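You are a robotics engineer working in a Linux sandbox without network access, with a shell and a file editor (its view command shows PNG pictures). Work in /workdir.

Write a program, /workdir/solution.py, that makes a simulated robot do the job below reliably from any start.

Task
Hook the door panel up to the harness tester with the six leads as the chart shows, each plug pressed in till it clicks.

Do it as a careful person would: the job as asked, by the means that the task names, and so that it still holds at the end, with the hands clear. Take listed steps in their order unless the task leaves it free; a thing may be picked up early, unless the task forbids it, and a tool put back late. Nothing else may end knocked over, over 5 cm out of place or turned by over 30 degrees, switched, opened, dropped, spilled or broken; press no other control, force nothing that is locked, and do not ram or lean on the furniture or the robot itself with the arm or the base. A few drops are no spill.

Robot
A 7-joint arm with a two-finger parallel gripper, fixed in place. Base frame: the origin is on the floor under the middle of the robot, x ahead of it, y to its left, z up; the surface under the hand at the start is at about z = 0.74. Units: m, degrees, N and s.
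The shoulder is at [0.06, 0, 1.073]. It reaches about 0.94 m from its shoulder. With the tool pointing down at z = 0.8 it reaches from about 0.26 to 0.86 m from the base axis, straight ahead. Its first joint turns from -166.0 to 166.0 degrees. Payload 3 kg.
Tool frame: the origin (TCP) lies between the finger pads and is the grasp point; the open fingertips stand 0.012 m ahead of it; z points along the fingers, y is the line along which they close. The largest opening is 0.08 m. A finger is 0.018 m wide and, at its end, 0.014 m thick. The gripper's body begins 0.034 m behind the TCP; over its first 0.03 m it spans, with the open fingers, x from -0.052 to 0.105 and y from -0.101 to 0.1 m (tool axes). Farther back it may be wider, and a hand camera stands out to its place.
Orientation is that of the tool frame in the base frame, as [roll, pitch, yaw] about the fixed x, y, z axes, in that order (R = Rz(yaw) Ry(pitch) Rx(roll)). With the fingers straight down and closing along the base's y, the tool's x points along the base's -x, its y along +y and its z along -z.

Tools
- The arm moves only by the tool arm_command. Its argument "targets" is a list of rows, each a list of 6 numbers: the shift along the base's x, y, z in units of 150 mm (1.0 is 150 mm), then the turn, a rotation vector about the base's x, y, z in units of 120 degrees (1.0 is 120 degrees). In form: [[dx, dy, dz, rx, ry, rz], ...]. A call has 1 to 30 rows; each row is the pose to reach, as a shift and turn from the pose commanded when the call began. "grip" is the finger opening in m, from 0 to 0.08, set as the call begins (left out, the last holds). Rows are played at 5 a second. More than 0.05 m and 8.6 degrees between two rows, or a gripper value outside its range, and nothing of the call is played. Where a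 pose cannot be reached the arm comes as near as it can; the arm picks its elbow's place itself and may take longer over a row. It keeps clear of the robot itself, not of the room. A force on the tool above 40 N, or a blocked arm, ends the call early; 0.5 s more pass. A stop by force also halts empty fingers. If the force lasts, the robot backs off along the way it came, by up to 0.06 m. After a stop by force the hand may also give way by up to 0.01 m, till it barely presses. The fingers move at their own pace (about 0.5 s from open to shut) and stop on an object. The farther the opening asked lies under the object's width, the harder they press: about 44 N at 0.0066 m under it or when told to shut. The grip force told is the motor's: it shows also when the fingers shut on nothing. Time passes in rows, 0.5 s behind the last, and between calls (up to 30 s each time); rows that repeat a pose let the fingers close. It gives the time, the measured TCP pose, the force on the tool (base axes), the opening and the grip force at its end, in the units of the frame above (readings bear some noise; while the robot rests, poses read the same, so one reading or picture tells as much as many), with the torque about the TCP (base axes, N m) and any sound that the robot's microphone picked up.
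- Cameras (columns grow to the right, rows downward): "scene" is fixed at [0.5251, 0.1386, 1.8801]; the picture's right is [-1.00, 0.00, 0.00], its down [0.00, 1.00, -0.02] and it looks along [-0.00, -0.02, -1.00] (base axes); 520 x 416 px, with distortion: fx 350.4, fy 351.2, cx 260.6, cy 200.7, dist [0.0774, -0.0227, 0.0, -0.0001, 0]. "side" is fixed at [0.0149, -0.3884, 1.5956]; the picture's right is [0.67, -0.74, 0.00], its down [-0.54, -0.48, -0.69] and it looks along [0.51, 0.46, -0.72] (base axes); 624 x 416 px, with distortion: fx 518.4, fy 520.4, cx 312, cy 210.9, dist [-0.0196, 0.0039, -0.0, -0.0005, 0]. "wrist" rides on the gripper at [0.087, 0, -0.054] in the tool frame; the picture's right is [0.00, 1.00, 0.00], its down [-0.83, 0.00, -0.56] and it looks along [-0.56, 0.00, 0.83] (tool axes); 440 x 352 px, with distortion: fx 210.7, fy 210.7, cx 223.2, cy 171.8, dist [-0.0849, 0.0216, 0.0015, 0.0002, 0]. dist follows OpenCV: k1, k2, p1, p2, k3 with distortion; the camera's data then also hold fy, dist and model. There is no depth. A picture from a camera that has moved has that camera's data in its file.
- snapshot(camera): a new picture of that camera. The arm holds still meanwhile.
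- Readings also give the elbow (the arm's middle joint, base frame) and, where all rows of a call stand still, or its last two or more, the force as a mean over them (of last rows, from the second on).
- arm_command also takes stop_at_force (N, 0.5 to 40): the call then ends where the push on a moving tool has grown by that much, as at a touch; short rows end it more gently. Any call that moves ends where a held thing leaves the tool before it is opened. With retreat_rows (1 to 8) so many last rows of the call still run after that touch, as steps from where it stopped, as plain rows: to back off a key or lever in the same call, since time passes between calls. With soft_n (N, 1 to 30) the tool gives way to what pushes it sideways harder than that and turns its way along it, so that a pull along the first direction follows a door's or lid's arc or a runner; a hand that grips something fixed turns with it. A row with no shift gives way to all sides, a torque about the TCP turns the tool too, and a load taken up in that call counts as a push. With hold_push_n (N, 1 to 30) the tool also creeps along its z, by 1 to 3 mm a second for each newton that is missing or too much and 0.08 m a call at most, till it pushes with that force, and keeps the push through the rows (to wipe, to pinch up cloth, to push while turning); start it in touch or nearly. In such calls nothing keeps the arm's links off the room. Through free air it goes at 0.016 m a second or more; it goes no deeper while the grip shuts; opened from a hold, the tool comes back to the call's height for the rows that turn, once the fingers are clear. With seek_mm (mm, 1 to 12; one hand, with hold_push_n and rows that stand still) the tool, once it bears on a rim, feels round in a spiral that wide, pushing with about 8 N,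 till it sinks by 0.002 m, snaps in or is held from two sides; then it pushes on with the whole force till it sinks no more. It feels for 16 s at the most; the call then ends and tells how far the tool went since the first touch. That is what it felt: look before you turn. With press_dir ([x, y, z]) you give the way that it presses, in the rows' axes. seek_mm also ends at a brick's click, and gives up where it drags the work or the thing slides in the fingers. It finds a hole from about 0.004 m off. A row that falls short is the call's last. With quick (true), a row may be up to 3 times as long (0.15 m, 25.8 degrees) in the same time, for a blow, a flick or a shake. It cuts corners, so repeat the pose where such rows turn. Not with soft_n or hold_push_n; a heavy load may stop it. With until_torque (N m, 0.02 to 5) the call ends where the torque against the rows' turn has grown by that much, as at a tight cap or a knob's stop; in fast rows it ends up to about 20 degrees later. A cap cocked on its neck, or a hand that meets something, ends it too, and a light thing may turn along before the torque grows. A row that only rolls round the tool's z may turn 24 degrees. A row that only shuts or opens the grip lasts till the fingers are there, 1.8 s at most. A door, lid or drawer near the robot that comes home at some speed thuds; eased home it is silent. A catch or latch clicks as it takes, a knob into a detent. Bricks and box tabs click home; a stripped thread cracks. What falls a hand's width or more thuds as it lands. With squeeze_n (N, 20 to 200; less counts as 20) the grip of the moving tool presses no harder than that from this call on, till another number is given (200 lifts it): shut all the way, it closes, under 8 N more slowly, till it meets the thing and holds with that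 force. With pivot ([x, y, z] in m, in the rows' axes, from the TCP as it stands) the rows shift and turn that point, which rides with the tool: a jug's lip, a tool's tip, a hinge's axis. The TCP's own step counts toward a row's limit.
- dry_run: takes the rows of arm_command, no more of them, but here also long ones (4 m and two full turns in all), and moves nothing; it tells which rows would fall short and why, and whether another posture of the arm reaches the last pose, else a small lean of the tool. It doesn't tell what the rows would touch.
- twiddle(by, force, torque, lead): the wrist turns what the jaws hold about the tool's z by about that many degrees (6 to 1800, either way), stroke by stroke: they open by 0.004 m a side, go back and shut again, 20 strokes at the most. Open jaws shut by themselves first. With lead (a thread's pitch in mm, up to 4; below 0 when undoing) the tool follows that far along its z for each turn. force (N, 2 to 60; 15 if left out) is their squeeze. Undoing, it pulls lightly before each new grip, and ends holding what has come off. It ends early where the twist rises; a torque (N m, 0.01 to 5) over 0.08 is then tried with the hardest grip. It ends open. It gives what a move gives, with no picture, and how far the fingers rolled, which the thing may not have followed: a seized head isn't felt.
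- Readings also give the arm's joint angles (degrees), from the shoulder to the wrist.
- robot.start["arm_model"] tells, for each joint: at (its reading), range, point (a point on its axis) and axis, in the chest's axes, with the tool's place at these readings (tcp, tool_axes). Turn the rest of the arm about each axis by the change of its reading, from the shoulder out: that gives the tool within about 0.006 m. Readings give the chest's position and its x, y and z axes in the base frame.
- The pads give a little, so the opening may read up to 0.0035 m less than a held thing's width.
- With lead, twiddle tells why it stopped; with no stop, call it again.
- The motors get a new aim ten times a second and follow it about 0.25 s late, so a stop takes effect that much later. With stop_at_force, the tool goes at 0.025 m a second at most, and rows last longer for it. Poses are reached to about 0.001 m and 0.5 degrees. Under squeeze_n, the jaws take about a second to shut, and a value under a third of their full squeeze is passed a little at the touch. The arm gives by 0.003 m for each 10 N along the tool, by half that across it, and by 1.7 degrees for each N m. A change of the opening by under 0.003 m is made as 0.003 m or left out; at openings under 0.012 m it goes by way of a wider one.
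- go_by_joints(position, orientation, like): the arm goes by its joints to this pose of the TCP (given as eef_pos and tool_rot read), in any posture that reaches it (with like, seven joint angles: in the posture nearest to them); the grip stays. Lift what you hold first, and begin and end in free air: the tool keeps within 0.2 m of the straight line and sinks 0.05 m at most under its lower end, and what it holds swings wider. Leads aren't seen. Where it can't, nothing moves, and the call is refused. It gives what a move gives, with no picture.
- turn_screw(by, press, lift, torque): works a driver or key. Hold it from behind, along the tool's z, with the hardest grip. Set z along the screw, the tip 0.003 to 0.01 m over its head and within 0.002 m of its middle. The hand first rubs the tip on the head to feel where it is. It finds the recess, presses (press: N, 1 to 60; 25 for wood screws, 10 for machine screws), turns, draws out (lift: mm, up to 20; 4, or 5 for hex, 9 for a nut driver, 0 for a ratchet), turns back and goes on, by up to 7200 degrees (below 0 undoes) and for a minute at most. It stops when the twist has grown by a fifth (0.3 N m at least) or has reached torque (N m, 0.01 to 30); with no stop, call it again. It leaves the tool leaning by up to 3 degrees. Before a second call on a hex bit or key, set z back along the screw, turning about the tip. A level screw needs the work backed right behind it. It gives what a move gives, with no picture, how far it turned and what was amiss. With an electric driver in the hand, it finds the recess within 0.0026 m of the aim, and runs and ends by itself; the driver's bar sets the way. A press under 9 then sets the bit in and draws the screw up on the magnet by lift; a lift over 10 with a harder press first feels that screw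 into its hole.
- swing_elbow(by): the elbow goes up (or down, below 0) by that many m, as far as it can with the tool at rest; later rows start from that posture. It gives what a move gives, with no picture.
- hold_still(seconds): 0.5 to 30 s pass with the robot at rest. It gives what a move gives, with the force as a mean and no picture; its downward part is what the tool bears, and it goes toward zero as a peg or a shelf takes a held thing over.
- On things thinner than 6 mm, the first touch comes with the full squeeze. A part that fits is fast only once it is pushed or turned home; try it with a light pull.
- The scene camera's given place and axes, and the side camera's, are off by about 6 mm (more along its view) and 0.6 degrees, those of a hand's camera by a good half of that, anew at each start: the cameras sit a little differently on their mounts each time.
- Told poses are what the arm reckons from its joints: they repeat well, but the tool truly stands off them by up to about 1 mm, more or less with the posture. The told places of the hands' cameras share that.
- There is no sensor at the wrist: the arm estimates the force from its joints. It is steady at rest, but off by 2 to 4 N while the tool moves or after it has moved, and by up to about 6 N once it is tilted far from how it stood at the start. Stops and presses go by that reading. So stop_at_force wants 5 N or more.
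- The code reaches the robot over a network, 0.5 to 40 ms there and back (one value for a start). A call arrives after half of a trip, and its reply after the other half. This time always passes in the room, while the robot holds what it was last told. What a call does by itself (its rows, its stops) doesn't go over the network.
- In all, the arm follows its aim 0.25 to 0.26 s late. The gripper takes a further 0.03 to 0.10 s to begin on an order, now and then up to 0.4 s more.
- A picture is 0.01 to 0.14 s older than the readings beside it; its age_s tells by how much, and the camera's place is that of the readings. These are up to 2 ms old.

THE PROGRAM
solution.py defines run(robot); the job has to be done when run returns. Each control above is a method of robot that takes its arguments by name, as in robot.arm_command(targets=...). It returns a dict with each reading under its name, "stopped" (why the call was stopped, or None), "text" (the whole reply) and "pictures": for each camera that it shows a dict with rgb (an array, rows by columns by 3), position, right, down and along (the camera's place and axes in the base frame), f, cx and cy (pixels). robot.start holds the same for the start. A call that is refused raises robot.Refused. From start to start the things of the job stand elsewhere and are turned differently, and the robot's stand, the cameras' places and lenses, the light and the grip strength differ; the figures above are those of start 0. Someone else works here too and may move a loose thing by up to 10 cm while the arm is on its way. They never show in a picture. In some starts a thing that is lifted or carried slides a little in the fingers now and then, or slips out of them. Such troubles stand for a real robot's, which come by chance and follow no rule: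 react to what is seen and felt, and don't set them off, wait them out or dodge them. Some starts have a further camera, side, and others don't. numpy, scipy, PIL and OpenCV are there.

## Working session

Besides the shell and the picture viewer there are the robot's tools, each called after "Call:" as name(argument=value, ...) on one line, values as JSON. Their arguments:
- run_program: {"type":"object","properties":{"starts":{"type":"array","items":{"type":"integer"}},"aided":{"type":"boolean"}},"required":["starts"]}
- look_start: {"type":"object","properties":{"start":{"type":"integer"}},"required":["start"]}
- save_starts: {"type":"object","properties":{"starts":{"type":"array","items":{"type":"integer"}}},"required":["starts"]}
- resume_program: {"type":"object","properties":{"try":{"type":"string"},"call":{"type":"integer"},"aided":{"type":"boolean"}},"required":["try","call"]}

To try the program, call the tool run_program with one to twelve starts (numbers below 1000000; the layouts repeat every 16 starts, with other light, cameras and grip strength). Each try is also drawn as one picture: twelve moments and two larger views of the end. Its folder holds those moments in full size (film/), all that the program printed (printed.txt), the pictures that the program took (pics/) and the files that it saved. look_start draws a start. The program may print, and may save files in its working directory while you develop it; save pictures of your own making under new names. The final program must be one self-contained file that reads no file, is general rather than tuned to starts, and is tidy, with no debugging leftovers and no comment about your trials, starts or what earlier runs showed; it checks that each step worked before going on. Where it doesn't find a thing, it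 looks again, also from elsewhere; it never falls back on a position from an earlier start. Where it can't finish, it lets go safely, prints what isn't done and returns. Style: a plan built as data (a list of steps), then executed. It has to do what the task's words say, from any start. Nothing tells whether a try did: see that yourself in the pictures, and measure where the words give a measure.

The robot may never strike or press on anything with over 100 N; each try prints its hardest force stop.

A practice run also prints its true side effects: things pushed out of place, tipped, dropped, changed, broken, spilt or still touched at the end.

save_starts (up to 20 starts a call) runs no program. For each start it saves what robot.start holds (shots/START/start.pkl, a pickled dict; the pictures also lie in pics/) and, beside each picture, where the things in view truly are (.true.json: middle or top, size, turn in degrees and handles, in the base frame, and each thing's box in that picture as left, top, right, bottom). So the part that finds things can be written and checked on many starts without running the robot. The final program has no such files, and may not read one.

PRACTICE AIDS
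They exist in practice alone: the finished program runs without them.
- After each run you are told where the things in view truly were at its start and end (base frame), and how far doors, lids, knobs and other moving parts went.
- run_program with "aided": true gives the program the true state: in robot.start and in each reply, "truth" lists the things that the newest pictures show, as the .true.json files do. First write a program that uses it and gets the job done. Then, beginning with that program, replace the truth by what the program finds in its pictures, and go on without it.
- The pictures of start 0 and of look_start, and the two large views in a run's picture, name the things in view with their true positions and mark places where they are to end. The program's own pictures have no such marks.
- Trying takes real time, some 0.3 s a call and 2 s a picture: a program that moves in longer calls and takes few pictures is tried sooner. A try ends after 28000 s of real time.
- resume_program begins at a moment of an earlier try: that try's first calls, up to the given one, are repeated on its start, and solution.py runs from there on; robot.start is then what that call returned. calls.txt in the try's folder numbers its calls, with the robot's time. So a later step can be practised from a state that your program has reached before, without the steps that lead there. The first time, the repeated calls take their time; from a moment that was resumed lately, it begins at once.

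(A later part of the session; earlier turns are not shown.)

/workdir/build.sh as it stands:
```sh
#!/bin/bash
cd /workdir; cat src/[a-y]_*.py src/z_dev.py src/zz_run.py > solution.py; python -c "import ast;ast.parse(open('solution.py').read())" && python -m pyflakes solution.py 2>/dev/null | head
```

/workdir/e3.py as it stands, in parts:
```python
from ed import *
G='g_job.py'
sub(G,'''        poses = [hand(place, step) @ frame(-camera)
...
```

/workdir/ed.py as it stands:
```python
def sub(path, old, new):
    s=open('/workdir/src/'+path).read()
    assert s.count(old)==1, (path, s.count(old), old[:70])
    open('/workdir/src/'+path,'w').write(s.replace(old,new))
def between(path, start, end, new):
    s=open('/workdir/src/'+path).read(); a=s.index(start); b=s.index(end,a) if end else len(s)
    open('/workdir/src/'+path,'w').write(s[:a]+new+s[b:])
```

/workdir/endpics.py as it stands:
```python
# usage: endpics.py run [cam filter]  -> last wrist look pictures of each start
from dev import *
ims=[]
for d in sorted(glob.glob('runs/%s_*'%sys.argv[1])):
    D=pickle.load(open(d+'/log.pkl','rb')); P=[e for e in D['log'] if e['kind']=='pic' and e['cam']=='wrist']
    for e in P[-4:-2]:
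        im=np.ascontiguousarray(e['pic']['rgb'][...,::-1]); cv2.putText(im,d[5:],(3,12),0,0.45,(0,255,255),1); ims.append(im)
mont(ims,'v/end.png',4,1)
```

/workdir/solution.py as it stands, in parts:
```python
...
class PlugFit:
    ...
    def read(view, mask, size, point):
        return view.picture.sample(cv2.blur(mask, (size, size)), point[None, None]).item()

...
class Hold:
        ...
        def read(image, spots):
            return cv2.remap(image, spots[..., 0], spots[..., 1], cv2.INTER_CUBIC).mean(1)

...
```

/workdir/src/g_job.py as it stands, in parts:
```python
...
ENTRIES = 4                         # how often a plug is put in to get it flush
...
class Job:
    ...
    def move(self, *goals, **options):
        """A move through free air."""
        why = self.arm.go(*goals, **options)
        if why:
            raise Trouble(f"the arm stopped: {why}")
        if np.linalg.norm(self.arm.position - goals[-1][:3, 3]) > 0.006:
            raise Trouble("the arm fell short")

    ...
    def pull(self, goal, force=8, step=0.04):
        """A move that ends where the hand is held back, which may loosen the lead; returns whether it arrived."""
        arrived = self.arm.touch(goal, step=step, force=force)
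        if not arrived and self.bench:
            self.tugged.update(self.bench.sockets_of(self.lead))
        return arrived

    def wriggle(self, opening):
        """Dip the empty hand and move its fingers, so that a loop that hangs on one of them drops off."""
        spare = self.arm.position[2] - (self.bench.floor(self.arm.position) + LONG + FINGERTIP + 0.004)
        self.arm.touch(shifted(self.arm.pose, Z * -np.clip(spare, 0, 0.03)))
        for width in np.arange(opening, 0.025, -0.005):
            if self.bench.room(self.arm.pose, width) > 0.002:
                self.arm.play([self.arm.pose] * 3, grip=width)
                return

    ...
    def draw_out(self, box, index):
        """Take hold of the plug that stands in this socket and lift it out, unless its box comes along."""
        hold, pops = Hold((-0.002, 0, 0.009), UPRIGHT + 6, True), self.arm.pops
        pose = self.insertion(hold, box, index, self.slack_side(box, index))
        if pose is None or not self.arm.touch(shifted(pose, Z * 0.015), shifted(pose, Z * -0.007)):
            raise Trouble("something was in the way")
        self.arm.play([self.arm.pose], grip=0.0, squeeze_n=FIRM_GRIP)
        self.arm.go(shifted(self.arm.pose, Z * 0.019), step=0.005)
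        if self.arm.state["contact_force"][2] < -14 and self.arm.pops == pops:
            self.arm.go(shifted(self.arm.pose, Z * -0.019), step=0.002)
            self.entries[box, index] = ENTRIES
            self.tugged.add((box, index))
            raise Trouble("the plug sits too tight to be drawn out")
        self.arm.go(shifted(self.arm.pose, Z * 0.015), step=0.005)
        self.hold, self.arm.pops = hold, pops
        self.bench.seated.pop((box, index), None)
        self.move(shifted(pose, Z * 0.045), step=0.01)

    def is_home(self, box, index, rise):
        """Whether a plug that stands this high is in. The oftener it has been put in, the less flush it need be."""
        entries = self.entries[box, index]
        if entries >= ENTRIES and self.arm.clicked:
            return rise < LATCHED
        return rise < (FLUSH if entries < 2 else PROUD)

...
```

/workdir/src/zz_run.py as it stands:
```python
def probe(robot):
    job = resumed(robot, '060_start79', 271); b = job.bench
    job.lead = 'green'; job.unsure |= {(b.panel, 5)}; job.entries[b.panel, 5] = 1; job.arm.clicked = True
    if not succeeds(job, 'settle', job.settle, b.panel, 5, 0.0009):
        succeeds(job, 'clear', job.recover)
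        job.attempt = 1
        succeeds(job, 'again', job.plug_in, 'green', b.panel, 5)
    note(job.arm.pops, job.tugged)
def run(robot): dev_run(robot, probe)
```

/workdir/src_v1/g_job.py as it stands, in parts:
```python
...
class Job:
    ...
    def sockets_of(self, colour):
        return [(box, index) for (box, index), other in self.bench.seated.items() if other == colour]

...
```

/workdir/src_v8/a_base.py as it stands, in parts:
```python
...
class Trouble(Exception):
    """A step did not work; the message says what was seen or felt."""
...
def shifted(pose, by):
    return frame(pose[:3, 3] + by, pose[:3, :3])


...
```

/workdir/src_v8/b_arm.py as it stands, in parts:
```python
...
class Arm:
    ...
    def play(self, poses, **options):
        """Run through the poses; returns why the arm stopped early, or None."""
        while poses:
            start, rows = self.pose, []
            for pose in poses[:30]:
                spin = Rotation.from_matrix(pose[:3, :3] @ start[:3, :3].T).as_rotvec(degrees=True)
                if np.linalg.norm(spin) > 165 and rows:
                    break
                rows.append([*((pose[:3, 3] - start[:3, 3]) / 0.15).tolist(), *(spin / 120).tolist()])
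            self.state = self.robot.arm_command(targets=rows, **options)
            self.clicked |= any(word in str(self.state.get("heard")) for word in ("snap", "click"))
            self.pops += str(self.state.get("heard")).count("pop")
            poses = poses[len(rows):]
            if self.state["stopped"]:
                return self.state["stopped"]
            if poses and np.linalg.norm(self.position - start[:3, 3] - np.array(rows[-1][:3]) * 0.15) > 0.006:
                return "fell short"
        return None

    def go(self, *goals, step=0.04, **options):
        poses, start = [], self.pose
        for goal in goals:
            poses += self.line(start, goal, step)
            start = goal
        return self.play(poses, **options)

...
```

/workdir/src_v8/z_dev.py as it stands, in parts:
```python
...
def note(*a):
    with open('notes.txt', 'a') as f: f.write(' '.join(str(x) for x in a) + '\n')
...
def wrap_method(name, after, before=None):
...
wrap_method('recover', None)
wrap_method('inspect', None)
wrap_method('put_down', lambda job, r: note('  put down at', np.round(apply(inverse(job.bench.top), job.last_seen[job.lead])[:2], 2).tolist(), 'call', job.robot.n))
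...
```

```bash
cd /workdir && python - <<'EOF'
from ed import *
between('g_job.py','        if self.arm.state["contact_force"][2] < -14 and','    def is_home(','''        tight = self.arm.state["contact_force"][2] < -14 and self.arm.pops == pops
        self.arm.go(shifted(self.arm.pose, Z * (-0.019 if tight else 0.015)), step=0.003)
        self.arm.pops = pops
        if tight:
            self.entries[box, index] = ENTRIES
            self.tugged.add((box, index))
            raise Trouble("the plug sits too tight to be drawn out")
        self.hold = hold
        self.bench.seated.pop((box, index), None)
        self.move(shifted(pose, Z * 0.045), step=0.01)

''')
sub('b_arm.py','''            self.clicked |= any(word in str(self.state.get("heard")) for word in ("snap", "click"))
            self.pops += str(self.state.get("heard")).count("pop")
''','''            heard = str(self.state.get("heard"))
            self.clicked = "snap" in heard or "click" in heard or self.clicked and "pop" not in heard
            self.pops += heard.count("pop")
''')
EOF
echo 'def run(robot): dev_run(robot, _run)' > src/zz_run.py && ./build.sh && rm -rf src_v9 && cp -r src src_v9 && diff <(cat src_v8/[a-y]_*.py) <(cat src/[a-y]_*.py) | head -230
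```

```text
325,326c325,327
<             self.clicked |= any(word in str(self.state.get("heard")) for word in ("snap", "click"))
<             self.pops += str(self.state.get("heard")).count("pop")
---
>             heard = str(self.state.get("heard"))
>             self.clicked = "snap" in heard or "click" in heard or self.clicked and "pop" not in heard
>             self.pops += heard.count("pop")
983a985,988
>     def is_amid(self, point):
>         """Whether a point lies between the boxes' ends."""
>         return abs(apply(inverse(self.top), point)[0]) < BOX_END
> 
1130a1136
>         self.tugged = set()                                     # and those where its lead has been pulled at
1400c1406
<         self.move(shifted(self.arm.pose, Z * 0.06), step=0.02)
---
>         self.pull(shifted(self.arm.pose, Z * 0.06))
1501a1508,1509
>         if self.bench.is_amid(start[:3, 3]) and self.arm.go(self.arm.at_height(start, HANG_Z), stop_at_force=10):
>             raise Trouble("the lead did not come clear of the others")
1542a1551,1555
>     def lower(self):
>         """Bring what is held straight down, as far as there is room."""
>         poses = (shifted(self.arm.pose, Z * -drop) for drop in np.arange(0, self.arm.position[2] - TABLE_Z - 0.04, 0.02))
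>         self.arm.touch(self.arm.pose, *itertools.takewhile(lambda pose: self.bench.room(pose, 0.03) > 0.015, poses))
> 
1548a1562,1568
>     def pull(self, goal, force=8, step=0.04):
>         """A move that ends where the hand is held back, which may loosen the lead; returns whether it arrived."""
>         arrived = self.arm.touch(goal, step=step, force=force)
>         if not arrived and self.bench:
>             self.tugged.update(self.bench.sockets_of(self.lead))
>         return arrived
> 
1551,1554c1571,1576
<         spare = self.arm.position[2] - (self.bench.tester.place[2] + LONG + FINGERTIP + 0.01)
<         if spare > 0:
<             self.arm.touch(shifted(self.arm.pose, Z * -min(spare, 0.03)))
<             self.arm.play([self.arm.pose] * 3, grip=opening)
---
>         spare = self.arm.position[2] - (self.bench.floor(self.arm.position) + LONG + FINGERTIP + 0.004)
>         self.arm.touch(shifted(self.arm.pose, Z * -np.clip(spare, 0, 0.03)))
>         for width in np.arange(opening, 0.025, -0.005):
>             if self.bench.room(self.arm.pose, width) > 0.002:
>                 self.arm.play([self.arm.pose] * 3, grip=width)
>                 return
1573c1595
<                 self.arm.touch(self.arm.at_height(upright, z), force=force)
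---
>                 self.pull(self.arm.at_height(upright, z), force)
1593,1594c1615,1616
<         if self.arm.position[2] < SNAG_Z:
<             self.arm.touch(backed(self.arm.pose, 0.035), force=8)
---
>         if self.bench and self.arm.position[2] < SNAG_Z and not self.pull(backed(self.arm.pose, 0.035), step=0.0025):
>             self.wriggle(0.08)
1607a1630
>                 self.lower()
1640c1663,1667
<             self.pinch(plugs[0])
---
>             ends = [end for end in self.bench.sockets_of(self.lead) if self.entries[end] < ENTRIES]
>             if ends and self.bench.is_amid(plugs[0][:3, 3]):
>                 self.lay_anew(*ends[0])
>             else:
>                 self.pinch(plugs[0])
1795c1822
<         """Take hold of the plug that stands in this socket and lift it out."""
---
>         """Take hold of the plug that stands in this socket and lift it out, unless its box comes along."""
1800a1828,1835
>         self.arm.go(shifted(self.arm.pose, Z * 0.019), step=0.005)
>         tight = self.arm.state["contact_force"][2] < -14 and self.arm.pops == pops
>         self.arm.go(shifted(self.arm.pose, Z * (-0.019 if tight else 0.015)), step=0.003)
>         self.arm.pops = pops
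>         if tight:
>             self.entries[box, index] = ENTRIES
>             self.tugged.add((box, index))
>             raise Trouble("the plug sits too tight to be drawn out")
1803,1804c1838
<         self.move(shifted(pose, Z * 0.01), shifted(pose, Z * 0.045), step=0.005)
<         self.arm.pops = pops
---
>         self.move(shifted(pose, Z * 0.045), step=0.01)
1858c1892,1893
<         """Look over the sockets, and feel them if more plugs were heard to come out than are seen missing."""
---
>         """Look over the sockets, and feel those that were pulled at; all of them, if more plugs were heard
>         to come out than are seen missing."""
1864,1871c1899,1909
<         if self.arm.pops > 0:
<             for box, index in list(self.bench.seated):
<                 self.arm.clicked = False
<                 rise = self.revisit(box, index)
<                 self.let_go()
<                 if rise is None or rise > PROUD and not self.arm.clicked and self.entries[box, index] < ENTRIES:
<                     self.note_loose(box, index)
<         self.arm.pops = 0
---
>         if self.arm.pops:
>             self.tugged, self.arm.pops = set(self.bench.seated), 0
>         for box, index in [end for end in self.bench.seated if end in self.tugged]:
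>             self.arm.clicked = False
>             rise = self.revisit(box, index)
>             self.tugged.discard((box, index))
>             if rise is None or rise > LATCHED and not self.arm.clicked:
>                 self.note_loose(box, index)
>             self.wriggle(0.08)
>             self.let_go()
>         self.tugged.clear()
1876,1877c1914,1916
<         self.last_seen[colour] = box.sockets[index]
<         self.arm.pops -= 1
---
>         if self.bench.sockets_of(colour) or colour not in self.last_seen:
>             self.last_seen[colour] = box.sockets[index]
>         self.arm.pops = max(self.arm.pops - 1, 0)
1882a1922
> ROUNDS = 14                         # how often the plan is made anew
1909c1949,1950
<     """Do the steps in turn; one that fails is begun afresh with an empty hand."""
---
>     """Do the steps in turn; one that fails is begun afresh with an empty hand.
>     The rest of the plan is dropped where a plug may have come loose."""
1916c1957
<             if job.arm.state["clock"] > PATIENCE:
---
>             if job.arm.pops or job.arm.state["clock"] > PATIENCE:
1917a1959,1960
>         if job.arm.pops or job.tugged:
>             return
1925,1927c1968,1971
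<         for _ in range(3):
<             if plugging_steps(job):
<                 execute(job, plugging_steps(job) + [Step("check the sockets", job.inspect, (), 2)])
---
>         for _ in range(ROUNDS):
>             if (plugging_steps(job) or job.arm.pops or job.tugged) and job.arm.state["clock"] < PATIENCE:
>                 execute(job, plugging_steps(job))
>                 execute(job, [Step("check the sockets", job.inspect, (), 2)])
```

```bash
cd /workdir && python - <<'EOF'
from ed import *
between('g_job.py','    def pull(self, goal','    def wriggle(','''    def pull(self, goal, force=8, step=0.04):
        """A move that ends where the hand is held back, which may loosen the lead; returns whether it ran freely."""
        stopped = self.arm.go(goal, step=step, stop_at_force=force)
        if stopped and self.bench:
            self.tugged.update(self.bench.sockets_of(self.lead))
        return not stopped

''')
sub('z_dev.py',"wrap_method('inspect', None)","wrap_method('inspect', None, lambda job: note('-- inspect call', job.robot.n, 'pops', job.arm.pops, [(b.name, i + 1) for b, i in job.tugged]))")
EOF
./build.sh && rm -rf src_v9 && cp -r src src_v9 && python -c "import ast;ast.parse(open('solution.py').read())"
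```

```text
(no output)
```

Call:
run_program(starts=[88,89,90,91,92,93,94,95,96,97,98,99])

```text
start 88: the program ran to its end; ended at 1081 s after 507 calls; force stops 0; side effects: none; picture: runs/065_start88/film.png
truly, at the start (base frame, m): red lead middle [-0.047, 0.591, 0.743]; red plug middle [0.019, 0.495, 0.747], turned 161.0 degrees; red plug middle [0.039, 0.53, 0.747], turned -40.0 degrees; green lead middle [0.037, 0.647, 0.743]; green plug middle [0.115, 0.569, 0.747], turned -44.0 degrees; green plug middle [0.139, 0.597, 0.747], turned 144.0 degrees; white lead middle [0.128, 0.749, 0.743]; white plug middle [0.214, 0.678, 0.747], turned -103.0 degrees; white plug middle [0.234, 0.713, 0.747], turned 12.0 degrees; yellow lead middle [0.518, 0.041, 0.743]; yellow plug middle [0.417, 0.091, 0.747], turned -16.0 degrees; yellow plug middle [0.441, 0.123, 0.747], turned -74.0 degrees; orange lead middle [0.546, 0.165, 0.743]; orange plug middle [0.449, 0.223, 0.747], turned -21.0 degrees; orange plug middle [0.476, 0.253, 0.747], turned -79.0 degrees; blue lead middle [0.63, 0.235, 0.743]
truly, at the end (base frame, m): red lead middle [0.223, 0.522, 0.824]; red plug middle [0.307, 0.504, 0.81], turned -135.0 degrees; red plug middle [0.195, 0.478, 0.783], turned 43.0 degrees; green lead middle [0.443, 0.303, 0.822]; green plug middle [0.391, 0.278, 0.783], turned 45.0 degrees; green plug middle [0.426, 0.385, 0.809], turned -133.0 degrees; white lead middle [0.364, 0.376, 0.798]; white plug middle [0.352, 0.318, 0.783], turned 46.0 degrees; white plug middle [0.347, 0.463, 0.809], turned -134.0 degrees; yellow lead middle [0.294, 0.437, 0.837]; yellow plug middle [0.268, 0.542, 0.809], turned -134.0 degrees; yellow plug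 middle [0.274, 0.398, 0.783], turned 44.0 degrees; orange lead middle [0.379, 0.358, 0.835]; orange plug middle [0.313, 0.358, 0.783], turned 44.0 degrees; orange plug middle [0.466, 0.345, 0.809], turned -135.0 degrees; blue lead middle [0.293, 0.453, 0.816]

start 89: the program ran to its end; ended at 1100 s after 498 calls; force stops 0; side effects: none; picture: runs/065_start89/film.png
truly, at the start (base frame, m): red lead middle [0.312, 0.489, 0.743]; red plug middle [0.296, 0.372, 0.747], turned 113.0 degrees; red plug middle [0.345, 0.389, 0.747], turned -75.0 degrees; green lead middle [0.404, 0.473, 0.743]; green plug middle [0.415, 0.364, 0.747], turned -155.0 degrees; green plug middle [0.454, 0.371, 0.747], turned 8.0 degrees; white lead middle [0.586, 0.43, 0.743]; white plug middle [0.627, 0.325, 0.747], turned -132.0 degrees; white plug middle [0.661, 0.346, 0.747], turned -17.0 degrees; yellow lead middle [0.299, -0.223, 0.743]; yellow plug middle [0.299, -0.111, 0.747], turned -80.0 degrees; yellow plug middle [0.338, -0.118, 0.747], turned -138.0 degrees; orange lead middle [0.469, -0.258, 0.743]; orange plug middle [0.423, -0.156, 0.747], turned -56.0 degrees; orange plug middle [0.462, -0.146, 0.747], turned -114.0 degrees; blue lead middle [0.586, -0.276, 0.743]
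truly, at the end (base frame, m): red lead middle [0.486, 0.272, 0.831]; red plug middle [0.437, 0.252, 0.783], turned -5.0 degrees; red plug middle [0.538, 0.19, 0.809], turned -5.0 degrees; green lead middle [0.483, -0.044, 0.821]; green plug middle [0.426, -0.028, 0.783], turned -2.0 degrees; green plug middle [0.529, 0.023, 0.809], turned 178.0 degrees; white lead middle [0.48, 0.049, 0.795]; white plug middle [0.428, 0.028, 0.783], turned -1.0 degrees; white plug middle [0.535, 0.134, 0.809], turned 177.0 degrees; yellow lead middle [0.473, 0.167, 0.814]; yellow plug middle [0.433, 0.14, 0.783], turned 178.0 degrees; yellow plug middle [0.541, 0.246, 0.809], turned 179.0 degrees; orange lead middle [0.451, 0.03, 0.825]; orange plug middle [0.526, -0.033, 0.809], turned 175.0 degrees; orange plug middle [0.431, 0.084, 0.783], turned 177.0 degrees; blue lead middle [0.439, 0.101, 0.816]

start 90: the program ran to its end; ended at 2061 s after 973 calls; force stops 2, the hardest at 42 N; side effects: none; picture: runs/065_start90/film.png
truly, at the start (base frame, m): red lead middle [0.503, 0.445, 0.743]; red plug middle [0.527, 0.336, 0.747], turned -123.0 degrees; red plug middle [0.564, 0.351, 0.747], turned -28.0 degrees; green lead middle [0.631, 0.469, 0.744]; green plug middle [0.613, 0.35, 0.747], turned 99.0 degrees; green plug middle [0.656, 0.37, 0.748], turned -99.0 degrees; white lead middle [0.687, 0.402, 0.743]; white plug middle [0.687, 0.292, 0.747], turned -89.0 degrees; white plug middle [0.728, 0.296, 0.747], turned -87.0 degrees; yellow lead middle [0.502, -0.318, 0.744]; yellow plug middle [0.464, -0.211, 0.747], turned 64.0 degrees; yellow plug middle [0.504, -0.207, 0.747], turned -75.0 degrees; orange lead middle [0.542, -0.339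, 0.744]; orange plug middle [0.556, -0.227, 0.747], turned 119.0 degrees; orange plug middle [0.594, -0.24, 0.747], turned 166.0 degrees; blue lead middle [0.828, -0.219, 0.743]
truly, at the end (base frame, m): red lead middle [0.599, 0.197, 0.834]; red plug middle [0.668, 0.13, 0.809], turned 178.0 degrees; red plug middle [0.572, 0.174, 0.783], turned 175.0 degrees; green lead middle [0.61, -0.097, 0.803]; green plug middle [0.547, -0.106, 0.783], turned -5.0 degrees; green plug middle [0.668, -0.037, 0.809], turned 180.0 degrees; white lead middle [0.627, 0.043, 0.819]; white plug middle [0.552, -0.049, 0.783], turned 177.0 degrees; white plug middle [0.668, 0.075, 0.809], turned -1.0 degrees; yellow lead middle [0.586, 0.107, 0.821]; yellow plug middle [0.562, 0.062, 0.783], turned 175.0 degrees; yellow plug middle [0.668, 0.186, 0.809], turned -178.0 degrees; orange lead middle [0.631, -0.041, 0.844]; orange plug middle [0.557, 0.006, 0.783], turned 174.0 degrees; orange plug middle [0.668, -0.093, 0.809], turned 180.0 degrees; blue lead middle [0.625, 0.03, 0.815]

start 91: the program ran to its end; ended at 1230 s after 575 calls; force stops 2, the hardest at 41 N; side effects: none; picture: runs/065_start91/film.png
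truly, at the start (base frame, m): red lead middle [0.17, 0.69, 0.743]; red plug middle [0.197, 0.582, 0.747], turned -121.0 degrees; red plug middle [0.234, 0.599, 0.747], turned -26.0 degrees; green lead middle [0.228, 0.722, 0.743]; green plug middle [0.285, 0.625, 0.747], turned -123.0 degrees; green plug middle [0.315, 0.651, 0.747], turned -8.0 degrees; white lead middle [0.327, 0.796, 0.743]; white plug middle [0.422, 0.735, 0.747], turned -96.0 degrees; white plug middle [0.437, 0.772, 0.747], turned 19.0 degrees; yellow lead middle [0.685, 0.121, 0.743]; yellow plug middle [0.598, 0.192, 0.747], turned -30.0 degrees; yellow plug middle [0.629, 0.218, 0.747], turned -88.0 degrees; orange lead middle [0.759, 0.134, 0.743]; orange plug middle [0.692, 0.223, 0.747], turned -43.0 degrees; orange plug middle [0.727, 0.241, 0.747], turned -101.0 degrees; blue lead middle [0.866, 0.247, 0.743]
truly, at the end (base frame, m): red lead middle [0.444, 0.444, 0.828]; red plug middle [0.371, 0.489, 0.783], turned 45.0 degrees; red plug middle [0.481, 0.513, 0.809], turned 51.0 degrees; green lead middle [0.595, 0.351, 0.795]; green plug middle [0.568, 0.29, 0.783], turned 46.0 degrees; green plug middle [0.614, 0.411, 0.809], turned 54.0 degrees; white lead middle [0.551, 0.403, 0.817]; white plug middle [0.529, 0.33, 0.783], turned 47.0 degrees; white plug middle [0.525, 0.479, 0.809], turned 53.0 degrees; yellow lead middle [0.472, 0.492, 0.841]; yellow plug middle [0.436, 0.547, 0.809], turned -129.0 degrees; yellow plug middle [0.45, 0.409, 0.783], turned -135.0 degrees; orange lead middle [0.565, 0.381, 0.81]; orange plug middle [0.659, 0.377, 0.809], turned -128.0 degrees; orange plug middle [0.489, 0.37, 0.783], turned 44.0 degrees; blue lead middle [0.498, 0.471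, 0.821]

start 92: the program ran to its end; ended at 1150 s after 551 calls; force stops 0; side effects: none; picture: runs/065_start92/film.png
truly, at the start (base frame, m): red lead middle [0.674, -0.088, 0.743]; red plug middle [0.61, -0.179, 0.747], turned -171.0 degrees; red plug middle [0.646, -0.196, 0.747], turned -76.0 degrees; green lead middle [0.749, -0.172, 0.743]; green plug middle [0.661, -0.242, 0.747], turned 155.0 degrees; green plug middle [0.691, -0.268, 0.747], turned -90.0 degrees; white lead middle [0.869, -0.273, 0.743]; white plug middle [0.802, -0.363, 0.747], turned 170.0 degrees; white plug middle [0.838, -0.381, 0.747], turned -75.0 degrees; yellow lead middle [0.192, -0.614, 0.743]; yellow plug middle [0.199, -0.502, 0.747], turned -83.0 degrees; yellow plug middle [0.237, -0.512, 0.747], turned -141.0 degrees; orange lead middle [0.252, -0.723, 0.743]; orange plug middle [0.298, -0.621, 0.747], turned -105.0 degrees; orange plug middle [0.331, -0.644, 0.747], turned -163.0 degrees; blue lead middle [0.318, -0.75, 0.743]
truly, at the end (base frame, m): red lead middle [0.522, -0.381, 0.81]; red plug middle [0.564, -0.311, 0.783], turned -47.0 degrees; red plug middle [0.568, -0.415, 0.809], turned -47.0 degrees; green lead middle [0.38, -0.53, 0.798]; green plug middle [0.358, -0.5, 0.783], turned -47.0 degrees; green plug middle [0.447, -0.532, 0.809], turned 133.0 degrees; white lead middle [0.464, -0.463, 0.818]; white plug middle [0.399, -0.462, 0.783], turned -45.0 degrees; white plug middle [0.527, -0.454, 0.809], turned -47.0 degrees; yellow lead middle [0.555, -0.41, 0.833]; yellow plug middle [0.608, -0.377, 0.809], turned 133.0 degrees; yellow plug middle [0.482, -0.386, 0.783], turned 132.0 degrees; orange lead middle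 [0.417, -0.475, 0.816]; orange plug middle [0.407, -0.571, 0.809], turned 133.0 degrees; orange plug middle [0.441, -0.424, 0.783], turned -48.0 degrees; blue lead middle [0.543, -0.44, 0.824]

start 93: the program ran to its end; ended at 1361 s after 643 calls; force stops 4, the hardest at 41 N; side effects: none; picture: runs/065_start93/film.png
truly, at the start (base frame, m): red lead middle [0.028, 0.609, 0.743]; red plug middle [0.12, 0.546, 0.747], turned -80.0 degrees; red plug middle [0.136, 0.582, 0.747], turned 15.0 degrees; green lead middle [0.169, 0.741, 0.743]; green plug middle [0.172, 0.629, 0.747], turned 87.0 degrees; green plug middle [0.211, 0.637, 0.747], turned 82.0 degrees; white lead middle [0.15, 0.754, 0.745]; white plug middle [0.257, 0.713, 0.748], turned -10.0 degrees; white plug middle [0.262, 0.76, 0.748], turned -11.0 degrees; yellow lead middle [0.558, 0.084, 0.743]; yellow plug middle [0.47, 0.155, 0.747], turned -29.0 degrees; yellow plug middle [0.5, 0.181, 0.747], turned -87.0 degrees; orange lead middle [0.607, 0.19, 0.743]; orange plug middle [0.527, 0.269, 0.747], turned -35.0 degrees; orange plug middle [0.56, 0.292, 0.747], turned -93.0 degrees; blue lead middle [0.747, 0.253, 0.743]
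truly, at the end (base frame, m): red lead middle [0.277, 0.58, 0.829]; red plug middle [0.252, 0.529, 0.783], turned 45.0 degrees; red plug middle [0.371, 0.555, 0.809], turned 41.0 degrees; green lead middle [0.508, 0.351, 0.827]; green plug middle [0.484, 0.429, 0.809], turned 42.0 degrees; green plug middle [0.453, 0.334, 0.783], turned 48.0 degrees; white lead middle [0.423, 0.427, 0.793]; white plug middle [0.413, 0.373, 0.783], turned 48.0 degrees; white plug middle [0.409, 0.513, 0.809], turned -140.0 degrees; yellow lead middle [0.347, 0.509, 0.807]; yellow plug middle [0.332, 0.451, 0.783], turned -134.0 degrees; yellow plug middle [0.334, 0.597, 0.809], turned -137.0 degrees; orange lead middle [0.434, 0.414, 0.812]; orange plug middle [0.521, 0.388, 0.809], turned -140.0 degrees; orange plug middle [0.372, 0.412, 0.783], turned 45.0 degrees; blue lead middle [0.366, 0.506, 0.818]

start 94: the program ran to its end; ended at 1909 s after 940 calls; force stops 2, the hardest at 40 N; side effects: none; picture: runs/065_start94/film.png
truly, at the start (base frame, m): red lead middle [-0.038, 0.591, 0.745]; red plug middle [0.047, 0.517, 0.747], turned -122.0 degrees; red plug middle [0.066, 0.552, 0.747], turned 180.0 degrees; green lead middle [0.032, 0.618, 0.744]; green plug middle [0.134, 0.574, 0.747], turned 13.0 degrees; green plug middle [0.145, 0.612, 0.747], turned 120.0 degrees; white lead middle [0.116, 0.744, 0.743]; white plug middle [0.211, 0.685, 0.747], turned -95.0 degrees; white plug middle [0.226, 0.722, 0.747], turned 20.0 degrees; yellow lead middle [0.498, 0.088, 0.743]; yellow plug middle [0.445, 0.187, 0.747], turned -52.0 degrees; yellow plug middle [0.483, 0.199, 0.747], turned -110.0 degrees; orange lead middle [0.657, 0.238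, 0.743]; orange plug middle [0.546, 0.245, 0.747], turned -16.0 degrees; orange plug middle [0.555, 0.284, 0.747], turned 171.0 degrees; blue lead middle [0.709, 0.306, 0.743]
truly, at the end (base frame, m): red lead middle [0.216, 0.563, 0.823]; red plug middle [0.296, 0.553, 0.809], turned -140.0 degrees; red plug middle [0.206, 0.519, 0.783], turned 41.0 degrees; green lead middle [0.43, 0.365, 0.824]; green plug middle [0.409, 0.428, 0.809], turned 42.0 degrees; green plug middle [0.391, 0.308, 0.783], turned -137.0 degrees; white lead middle [0.366, 0.424, 0.826]; white plug middle [0.354, 0.35, 0.783], turned 43.0 degrees; white plug middle [0.334, 0.512, 0.809], turned 40.0 degrees; yellow lead middle [0.268, 0.487, 0.817]; yellow plug middle [0.28, 0.435, 0.783], turned -139.0 degrees; yellow plug middle [0.259, 0.595, 0.809], turned -136.0 degrees; orange lead middle [0.364, 0.388, 0.819]; orange plug middle [0.446, 0.387, 0.809], turned -139.0 degrees; orange plug middle [0.317, 0.392, 0.783], turned 41.0 degrees; blue lead middle [0.327, 0.508, 0.822]

start 95: the program ran to its end; ended at 1064 s after 496 calls; force stops 0; side effects: none; picture: runs/065_start95/film.png
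truly, at the start (base frame, m): red lead middle [0.027, 0.578, 0.744]; red plug middle [0.103, 0.496, 0.747], turned -133.0 degrees; red plug middle [0.127, 0.528, 0.747], turned -60.0 degrees; green lead middle [0.1, 0.546, 0.743]; green plug middle [0.172, 0.46, 0.747], turned 156.0 degrees; green plug middle [0.198, 0.49, 0.747], turned 133.0 degrees; white lead middle [0.233, 0.765, 0.743]; white plug middle [0.23, 0.653, 0.747], turned -155.0 degrees; white plug middle [0.27, 0.659, 0.747], turned -40.0 degrees; yellow lead middle [0.554, 0.02, 0.743]; yellow plug middle [0.467, 0.09, 0.747], turned -29.0 degrees; yellow plug middle [0.497, 0.116, 0.747], turned -87.0 degrees; orange lead middle [0.664, 0.158, 0.743]; orange plug middle [0.566, 0.214, 0.747], turned -20.0 degrees; orange plug middle [0.592, 0.245, 0.747], turned -78.0 degrees; blue lead middle [0.747, 0.193, 0.743]
truly, at the end (base frame, m): red lead middle [0.271, 0.5, 0.824]; red plug middle [0.274, 0.448, 0.783], turned 49.0 degrees; red plug middle [0.366, 0.503, 0.809], turned 46.0 degrees; green lead middle [0.509, 0.302, 0.801]; green plug middle [0.491, 0.271, 0.783], turned 51.0 degrees; green plug middle [0.489, 0.387, 0.809], turned -132.0 degrees; white lead middle [0.464, 0.378, 0.817]; white plug middle [0.447, 0.307, 0.783], turned 53.0 degrees; white plug middle [0.407, 0.464, 0.809], turned -134.0 degrees; yellow lead middle [0.355, 0.429, 0.822]; yellow plug middle [0.36, 0.377, 0.783], turned -129.0 degrees; yellow plug middle [0.327, 0.54, 0.809], turned -133.0 degrees; orange lead middle [0.447, 0.347, 0.818]; orange plug middle [0.53, 0.348, 0.809], turned -134.0 degrees; orange plug middle [0.403, 0.342, 0.783], turned 51.0 degrees; blue lead middle [0.419, 0.429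, 0.832]

start 96: the program ran to its end; ended at 1703 s after 794 calls; force stops 5, the hardest at 42 N; side effects: none; picture: runs/065_start96/film.png
truly, at the start (base frame, m): red lead middle [0.433, 0.527, 0.745]; red plug middle [0.411, 0.418, 0.747], turned 69.0 degrees; red plug middle [0.451, 0.417, 0.747], turned -1.0 degrees; green lead middle [0.494, 0.555, 0.744]; green plug middle [0.529, 0.455, 0.747], turned -42.0 degrees; green plug middle [0.565, 0.463, 0.747], turned 117.0 degrees; white lead middle [0.645, 0.487, 0.743]; white plug middle [0.603, 0.382, 0.747], turned -175.0 degrees; white plug middle [0.642, 0.374, 0.747], turned -60.0 degrees; yellow lead middle [0.483, -0.266, 0.743]; yellow plug middle [0.46, -0.156, 0.747], turned 95.0 degrees; yellow plug middle [0.5, -0.155, 0.747], turned -156.0 degrees; orange lead middle [0.439, -0.184, 0.744]; orange plug middle [0.439, -0.072, 0.747], turned 70.0 degrees; orange plug middle [0.478, -0.083, 0.747], turned 105.0 degrees; blue lead middle [0.723, -0.23, 0.743]
truly, at the end (base frame, m): red lead middle [0.551, 0.292, 0.829]; red plug middle [0.497, 0.286, 0.783], turned -8.0 degrees; red plug middle [0.562, 0.226, 0.809], turned 4.0 degrees; green lead middle [0.545, 0.012, 0.818]; green plug middle [0.573, 0.058, 0.809], turned -176.0 degrees; green plug middle [0.464, 0.009, 0.783], turned -4.0 degrees; white lead middle [0.522, 0.086, 0.799]; white plug middle [0.471, 0.064, 0.783], turned -4.0 degrees; white plug middle [0.565, 0.169, 0.809], turned -176.0 degrees; yellow lead middle [0.519, 0.192, 0.818]; yellow plug middle [0.558, 0.282, 0.809], turned -174.0 degrees; yellow plug middle [0.484, 0.176, 0.783], turned -6.0 degrees; orange lead middle [0.523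, 0.067, 0.806]; orange plug middle [0.577, 0.002, 0.809], turned -176.0 degrees; orange plug middle [0.477, 0.12, 0.783], turned -7.0 degrees; blue lead middle [0.566, 0.186, 0.829]

start 97: the program ran to its end; ended at 1524 s after 699 calls; force stops 1, the hardest at 40 N; side effects: none; picture: runs/065_start97/film.png
truly, at the start (base frame, m): red lead middle [0.714, -0.033, 0.744]; red plug middle [0.613, -0.082, 0.747], turned 30.0 degrees; red plug middle [0.638, -0.114, 0.748], turned -142.0 degrees; green lead middle [0.734, -0.073, 0.744]; green plug middle [0.683, -0.179, 0.747], turned 115.0 degrees; green plug middle [0.726, -0.179, 0.747], turned 180.0 degrees; white lead middle [0.822, -0.178, 0.743]; white plug middle [0.78, -0.282, 0.747], turned -176.0 degrees; white plug middle [0.819, -0.29, 0.747], turned -61.0 degrees; yellow lead middle [0.124, -0.493, 0.743]; yellow plug middle [0.223, -0.44, 0.747], turned -112.0 degrees; yellow plug middle [0.236, -0.479, 0.747], turned 166.0 degrees; orange lead middle [0.215, -0.587, 0.743]; orange plug middle [0.304, -0.519, 0.747], turned -133.0 degrees; orange plug middle [0.322, -0.555, 0.747], turned 169.0 degrees; blue lead middle [0.287, -0.683, 0.743]
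truly, at the end (base frame, m): red lead middle [0.623, -0.223, 0.837]; red plug middle [0.564, -0.203, 0.783], turned -45.0 degrees; red plug middle [0.618, -0.324, 0.809], turned -51.0 degrees; green lead middle [0.445, -0.431, 0.81]; green plug middle [0.491, -0.435, 0.809], turned 130.0 degrees; green plug middle [0.375, -0.409, 0.783], turned -41.0 degrees; white lead middle [0.486, -0.375, 0.803]; white plug middle [0.413, -0.368, 0.783], turned -42.0 degrees; white plug middle [0.575, -0.361, 0.809], turned 131.0 degrees; yellow lead middle [0.572, -0.331, 0.858]; yellow plug middle [0.659, -0.288, 0.809], turned 130.0 degrees; yellow plug middle [0.489, -0.285, 0.783], turned 138.0 degrees; orange lead middle [0.461, -0.39, 0.805]; orange plug middle [0.448, -0.471, 0.809], turned 130.0 degrees; orange plug middle [0.45, -0.326, 0.783], turned -43.0 degrees; blue lead middle [0.56, -0.344, 0.826]

start 98: the program ran to its end; ended at 1119 s after 514 calls; force stops 4, the hardest at 41 N; side effects: none; picture: runs/065_start98/film.png
truly, at the start (base frame, m): red lead middle [0.047, 0.524, 0.743]; red plug middle [0.067, 0.414, 0.747], turned -125.0 degrees; red plug middle [0.105, 0.428, 0.747], turned -30.0 degrees; green lead middle [0.15, 0.627, 0.745]; green plug middle [0.175, 0.527, 0.747], turned 43.0 degrees; green plug middle [0.221, 0.531, 0.747], turned 33.0 degrees; white lead middle [0.163, 0.657, 0.744]; white plug middle [0.242, 0.577, 0.748], turned -37.0 degrees; white plug middle [0.264, 0.609, 0.747], turned 130.0 degrees; yellow lead middle [0.54, 0.044, 0.743]; yellow plug middle [0.43, 0.069, 0.747], turned -3.0 degrees; yellow plug middle [0.446, 0.106, 0.747], turned -61.0 degrees; orange lead middle [0.682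, 0.093, 0.743]; orange plug middle [0.583, 0.147, 0.747], turned -19.0 degrees; orange plug middle [0.608, 0.178, 0.747], turned -77.0 degrees; blue lead middle [0.692, 0.251, 0.743]
truly, at the end (base frame, m): red lead middle [0.256, 0.466, 0.838]; red plug middle [0.255, 0.427, 0.783], turned 43.0 degrees; red plug middle [0.351, 0.454, 0.809], turned 40.0 degrees; green lead middle [0.488, 0.25, 0.82]; green plug middle [0.445, 0.222, 0.783], turned 43.0 degrees; green plug middle [0.464, 0.33, 0.809], turned -136.0 degrees; white lead middle [0.408, 0.32, 0.8]; white plug middle [0.407, 0.263, 0.783], turned 43.0 degrees; white plug middle [0.389, 0.413, 0.809], turned -136.0 degrees; yellow lead middle [0.339, 0.388, 0.833]; yellow plug middle [0.314, 0.496, 0.809], turned -137.0 degrees; yellow plug middle [0.33, 0.345, 0.783], turned 43.0 degrees; orange lead middle [0.41, 0.306, 0.835]; orange plug middle [0.502, 0.288, 0.809], turned -138.0 degrees; orange plug middle [0.369, 0.304, 0.783], turned -137.0 degrees; blue lead middle [0.397, 0.378, 0.831]

start 99: the program ran to its end; ended at 1299 s after 594 calls; force stops 0; side effects: none; picture: runs/065_start99/film.png
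truly, at the start (base frame, m): red lead middle [0.067, 0.562, 0.743]; red plug middle [0.17, 0.518, 0.747], turned -81.0 degrees; red plug middle [0.179, 0.557, 0.747], turned 25.0 degrees; green lead middle [0.228, 0.642, 0.743]; green plug middle [0.27, 0.538, 0.747], turned -131.0 degrees; green plug middle [0.304, 0.56, 0.747], turned -16.0 degrees; white lead middle [0.285, 0.724, 0.743]; white plug middle [0.326, 0.62, 0.747], turned -132.0 degrees; white plug middle [0.36, 0.641, 0.747], turned -17.0 degrees; yellow lead middle [0.669, 0.056, 0.744]; yellow plug middle [0.562, 0.088, 0.747], turned 65.0 degrees; yellow plug middle [0.579, 0.124, 0.747], turned -15.0 degrees; orange lead middle [0.708, 0.079, 0.744]; orange plug middle [0.657, 0.179, 0.747], turned 131.0 degrees; orange plug middle [0.695, 0.19, 0.747], turned 180.0 degrees; blue lead middle [0.775, 0.207, 0.743]
truly, at the end (base frame, m): red lead middle [0.369, 0.507, 0.831]; red plug middle [0.357, 0.452, 0.783], turned 42.0 degrees; red plug middle [0.467, 0.496, 0.809], turned 37.0 degrees; green lead middle [0.58, 0.278, 0.796]; green plug middle [0.551, 0.25, 0.783], turned 44.0 degrees; green plug middle [0.572, 0.365, 0.809], turned -141.0 degrees; white lead middle [0.48, 0.394, 0.815]; white plug middle [0.512, 0.291, 0.783], turned -134.0 degrees; white plug middle [0.502, 0.452, 0.809], turned -140.0 degrees; yellow lead middle [0.437, 0.465, 0.85]; yellow plug middle [0.432, 0.54, 0.809], turned -144.0 degrees; yellow plug middle [0.435, 0.371, 0.783], turned -136.0 degrees; orange lead middle [0.535, 0.358, 0.833]; orange plug middle [0.473, 0.33, 0.783], turned -136.0 degrees; orange plug middle [0.607, 0.322, 0.809], turned -141.0 degrees; blue lead middle [0.496, 0.413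, 0.829]
```

```bash
cd /workdir && ls runs | tail -15 && for d in runs/065_start*; do echo "== $d"; grep -E '^(!!|END|-- inspect)|shed@|wriggle@' $d/notes.txt | cut -c1-220; done
```

```text
062_start77
063_start77
064_start79
065_start88
065_start89
065_start90
065_start91
065_start92
065_start93
065_start94
065_start95
065_start96
065_start97
065_start98
065_start99
== runs/065_start88
!! orange lead into tester socket 6: the arm stopped: stopped in row 4: the held thing left the tool; the commanded pose is now the measured one
-- inspect call 494 pops 0 []
!! All twelve plugs have clicked home.
END seated 12 t 1081 cpu 45
== runs/065_start89
-- inspect call 486 pops 0 []
!! All twelve plugs have clicked home.
END seated 12 t 1099 cpu 41
== runs/065_start90
!! white lead into tester socket 3: the fingers stand at 0.0000 m: the plug is askew or has slipped out
!! white lead into tester socket 3: no loose white plug was found
!! white lead into tester socket 3: the fingers stand at 0.0211 m: the plug is askew or has slipped out
!! blue lead into panel socket 2: the plug has to be laid elsewhere first
!! blue lead into tester socket 4: something was in the way
!! blue lead into tester socket 4: the fingers stand at 0.0000 m: the plug is askew or has slipped out
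!! blue lead into tester socket 4: the hand has no room to take the lead
!! blue lead into tester socket 4: the plug has to be laid elsewhere first
!! while putting the lead down: the arm stopped: stopped in row 10: the force on the tool changed by as much as was asked; the commanded pose now lies on the row's line, as far along as the tool got
-- inspect call 438 pops 0 [('panel', 2)]
  wriggle@463
!! red lead into tester socket 2: the plug did not go into its socket
-- inspect call 961 pops 0 []
!! All twelve plugs have clicked home.
END seated 12 t 2061 cpu 68
== runs/065_start91
!! blue lead into panel socket 2: held like this, the plug cannot go into its socket
!! blue lead into panel socket 2: held like this, the plug cannot go into its socket
-- inspect call 563 pops 0 []
!! All twelve plugs have clicked home.
END seated 12 t 1230 cpu 45
== runs/065_start92
  wriggle@216
-- inspect call 217 pops 0 [('tester', 4), ('panel', 2)]
  wriggle@242
  wriggle@271
-- inspect call 539 pops 0 []
!! All twelve plugs have clicked home.
END seated 12 t 1150 cpu 41
== runs/065_start93
!! blue lead into tester socket 4: something was in the way
!! red lead into tester socket 2: the plug is no longer where it lay
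!! green lead into tester socket 5: the fingers stand at 0.0195 m: the plug is askew or has slipped out
-- inspect call 631 pops 0 []
!! All twelve plugs have clicked home.
END seated 12 t 1361 cpu 44
== runs/065_start94
!! green lead into panel socket 6: something was in the way
!! green lead into panel socket 6: something was in the way
!! green lead into panel socket 6: the plug has to be laid elsewhere first
!! green lead into panel socket 6: the fingers closed to 0.0036 m, which is no plug
!! green lead into panel socket 6: something was in the way
!! green lead into panel socket 6: the plug has to be laid elsewhere first
!! green lead into panel socket 6: the plug sits too tight to be drawn out
-- inspect call 389 pops 1 [('panel', 6)]
  wriggle@413
  wriggle@432
  wriggle@450
  wriggle@483
  wriggle@501
  wriggle@519
  wriggle@591
  wriggle@595
  shed@598
  wriggle@602
-- inspect call 603 pops 0 [('panel', 6)]
  wriggle@627
  wriggle@696
-- inspect call 697 pops 0 [('tester', 5), ('panel', 6)]
  wriggle@721
  wriggle@746
-- inspect call 928 pops 0 []
!! All twelve plugs have clicked home.
END seated 12 t 1909 cpu 58
== runs/065_start95
-- inspect call 484 pops 0 []
!! All twelve plugs have clicked home.
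END seated 12 t 1064 cpu 41
== runs/065_start96
!! yellow lead into tester socket 1: the arm fell short
  wriggle@384
  wriggle@388
  shed@391
  wriggle@395
  shed@398
  wriggle@402
  shed@406
  wriggle@410
  shed@413
  wriggle@417
!! yellow lead into panel socket 3: the hand is caught in the leads
  wriggle@423
  wriggle@427
  wriggle@431
  shed@434
  wriggle@438
  shed@442
  wriggle@446
  shed@450
  wriggle@454
  shed@458
  wriggle@462
!! get the hand clear: the hand is caught in the leads
!! yellow lead into panel socket 3: the arm stopped: stopped in row 3: the force on the tool passed its limit at 40 N (the readings are from after the stop); the commanded pose is now the measured one
  wriggle@470
!! the tester has been shifted by 0.008 m
-- inspect call 476 pops 2 [('tester', 1), ('panel', 3)]
!! the red plug has come out of panel socket 1
!! the red plug has come out of tester socket 2
  wriggle@505
  wriggle@523
!! orange lead into tester socket 6: the fingers stand at 0.0000 m: the plug is askew or has slipped out
!! orange lead into panel socket 4: held like this, the plug cannot go into its socket
-- inspect call 782 pops 0 []
!! All twelve plugs have clicked home.
END seated 12 t 1703 cpu 56
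== runs/065_start97
!! blue lead into tester socket 4: the arm stopped: stopped in row 3: the held thing left the tool; the commanded pose is now the measured one
!! blue lead into tester socket 4: the fingers stand at 0.0215 m: the plug is askew or has slipped out
!! blue lead into tester socket 4: the arm stopped: stopped in row 4: the held thing left the tool; the commanded pose is now the measured one
!! green lead into panel socket 6: held like this, the plug cannot go into its socket
!! green lead into tester socket 5: the plug is no longer where it lay
!! green lead into tester socket 5: the plug did not go into its socket
  wriggle@514
-- inspect call 515 pops 0 [('tester', 5), ('panel', 6)]
  wriggle@539
  wriggle@557
-- inspect call 686 pops 0 []
!! All twelve plugs have clicked home.
END seated 12 t 1524 cpu 57
== runs/065_start98
  wriggle@169
-- inspect call 170 pops 0 [('tester', 4), ('panel', 2)]
  wriggle@195
  wriggle@227
-- inspect call 501 pops 0 []
!! All twelve plugs have clicked home.
END seated 12 t 1119 cpu 40
== runs/065_start99
!! red lead into tester socket 2: the plug did not go into its socket
!! orange lead into panel socket 4: the fingers closed to 0.0028 m, which is no plug
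-- inspect call 582 pops 0 []
!! All twelve plugs have clicked home.
END seated 12 t 1299 cpu 47
```

```bash
cd /workdir && wc -l src/*.py && cat build.sh && python endpics.py 065
```

```text
   199 src/a_base.py
   167 src/b_arm.py
   131 src/c_boxes.py
    83 src/d_chart.py
   225 src/e_plugs.py
   117 src/e_z_hold.py
   161 src/f_bench.py
   833 src/g_job.py
    58 src/h_plan.py
   140 src/z_dev.py
     1 src/zz_run.py
  2115 total
#!/bin/bash
cd /workdir; cat src/[a-y]_*.py src/z_dev.py src/zz_run.py > solution.py; python -c "import ast;ast.parse(open('solution.py').read())" && python -m pyflakes solution.py 2>/dev/null | head
```

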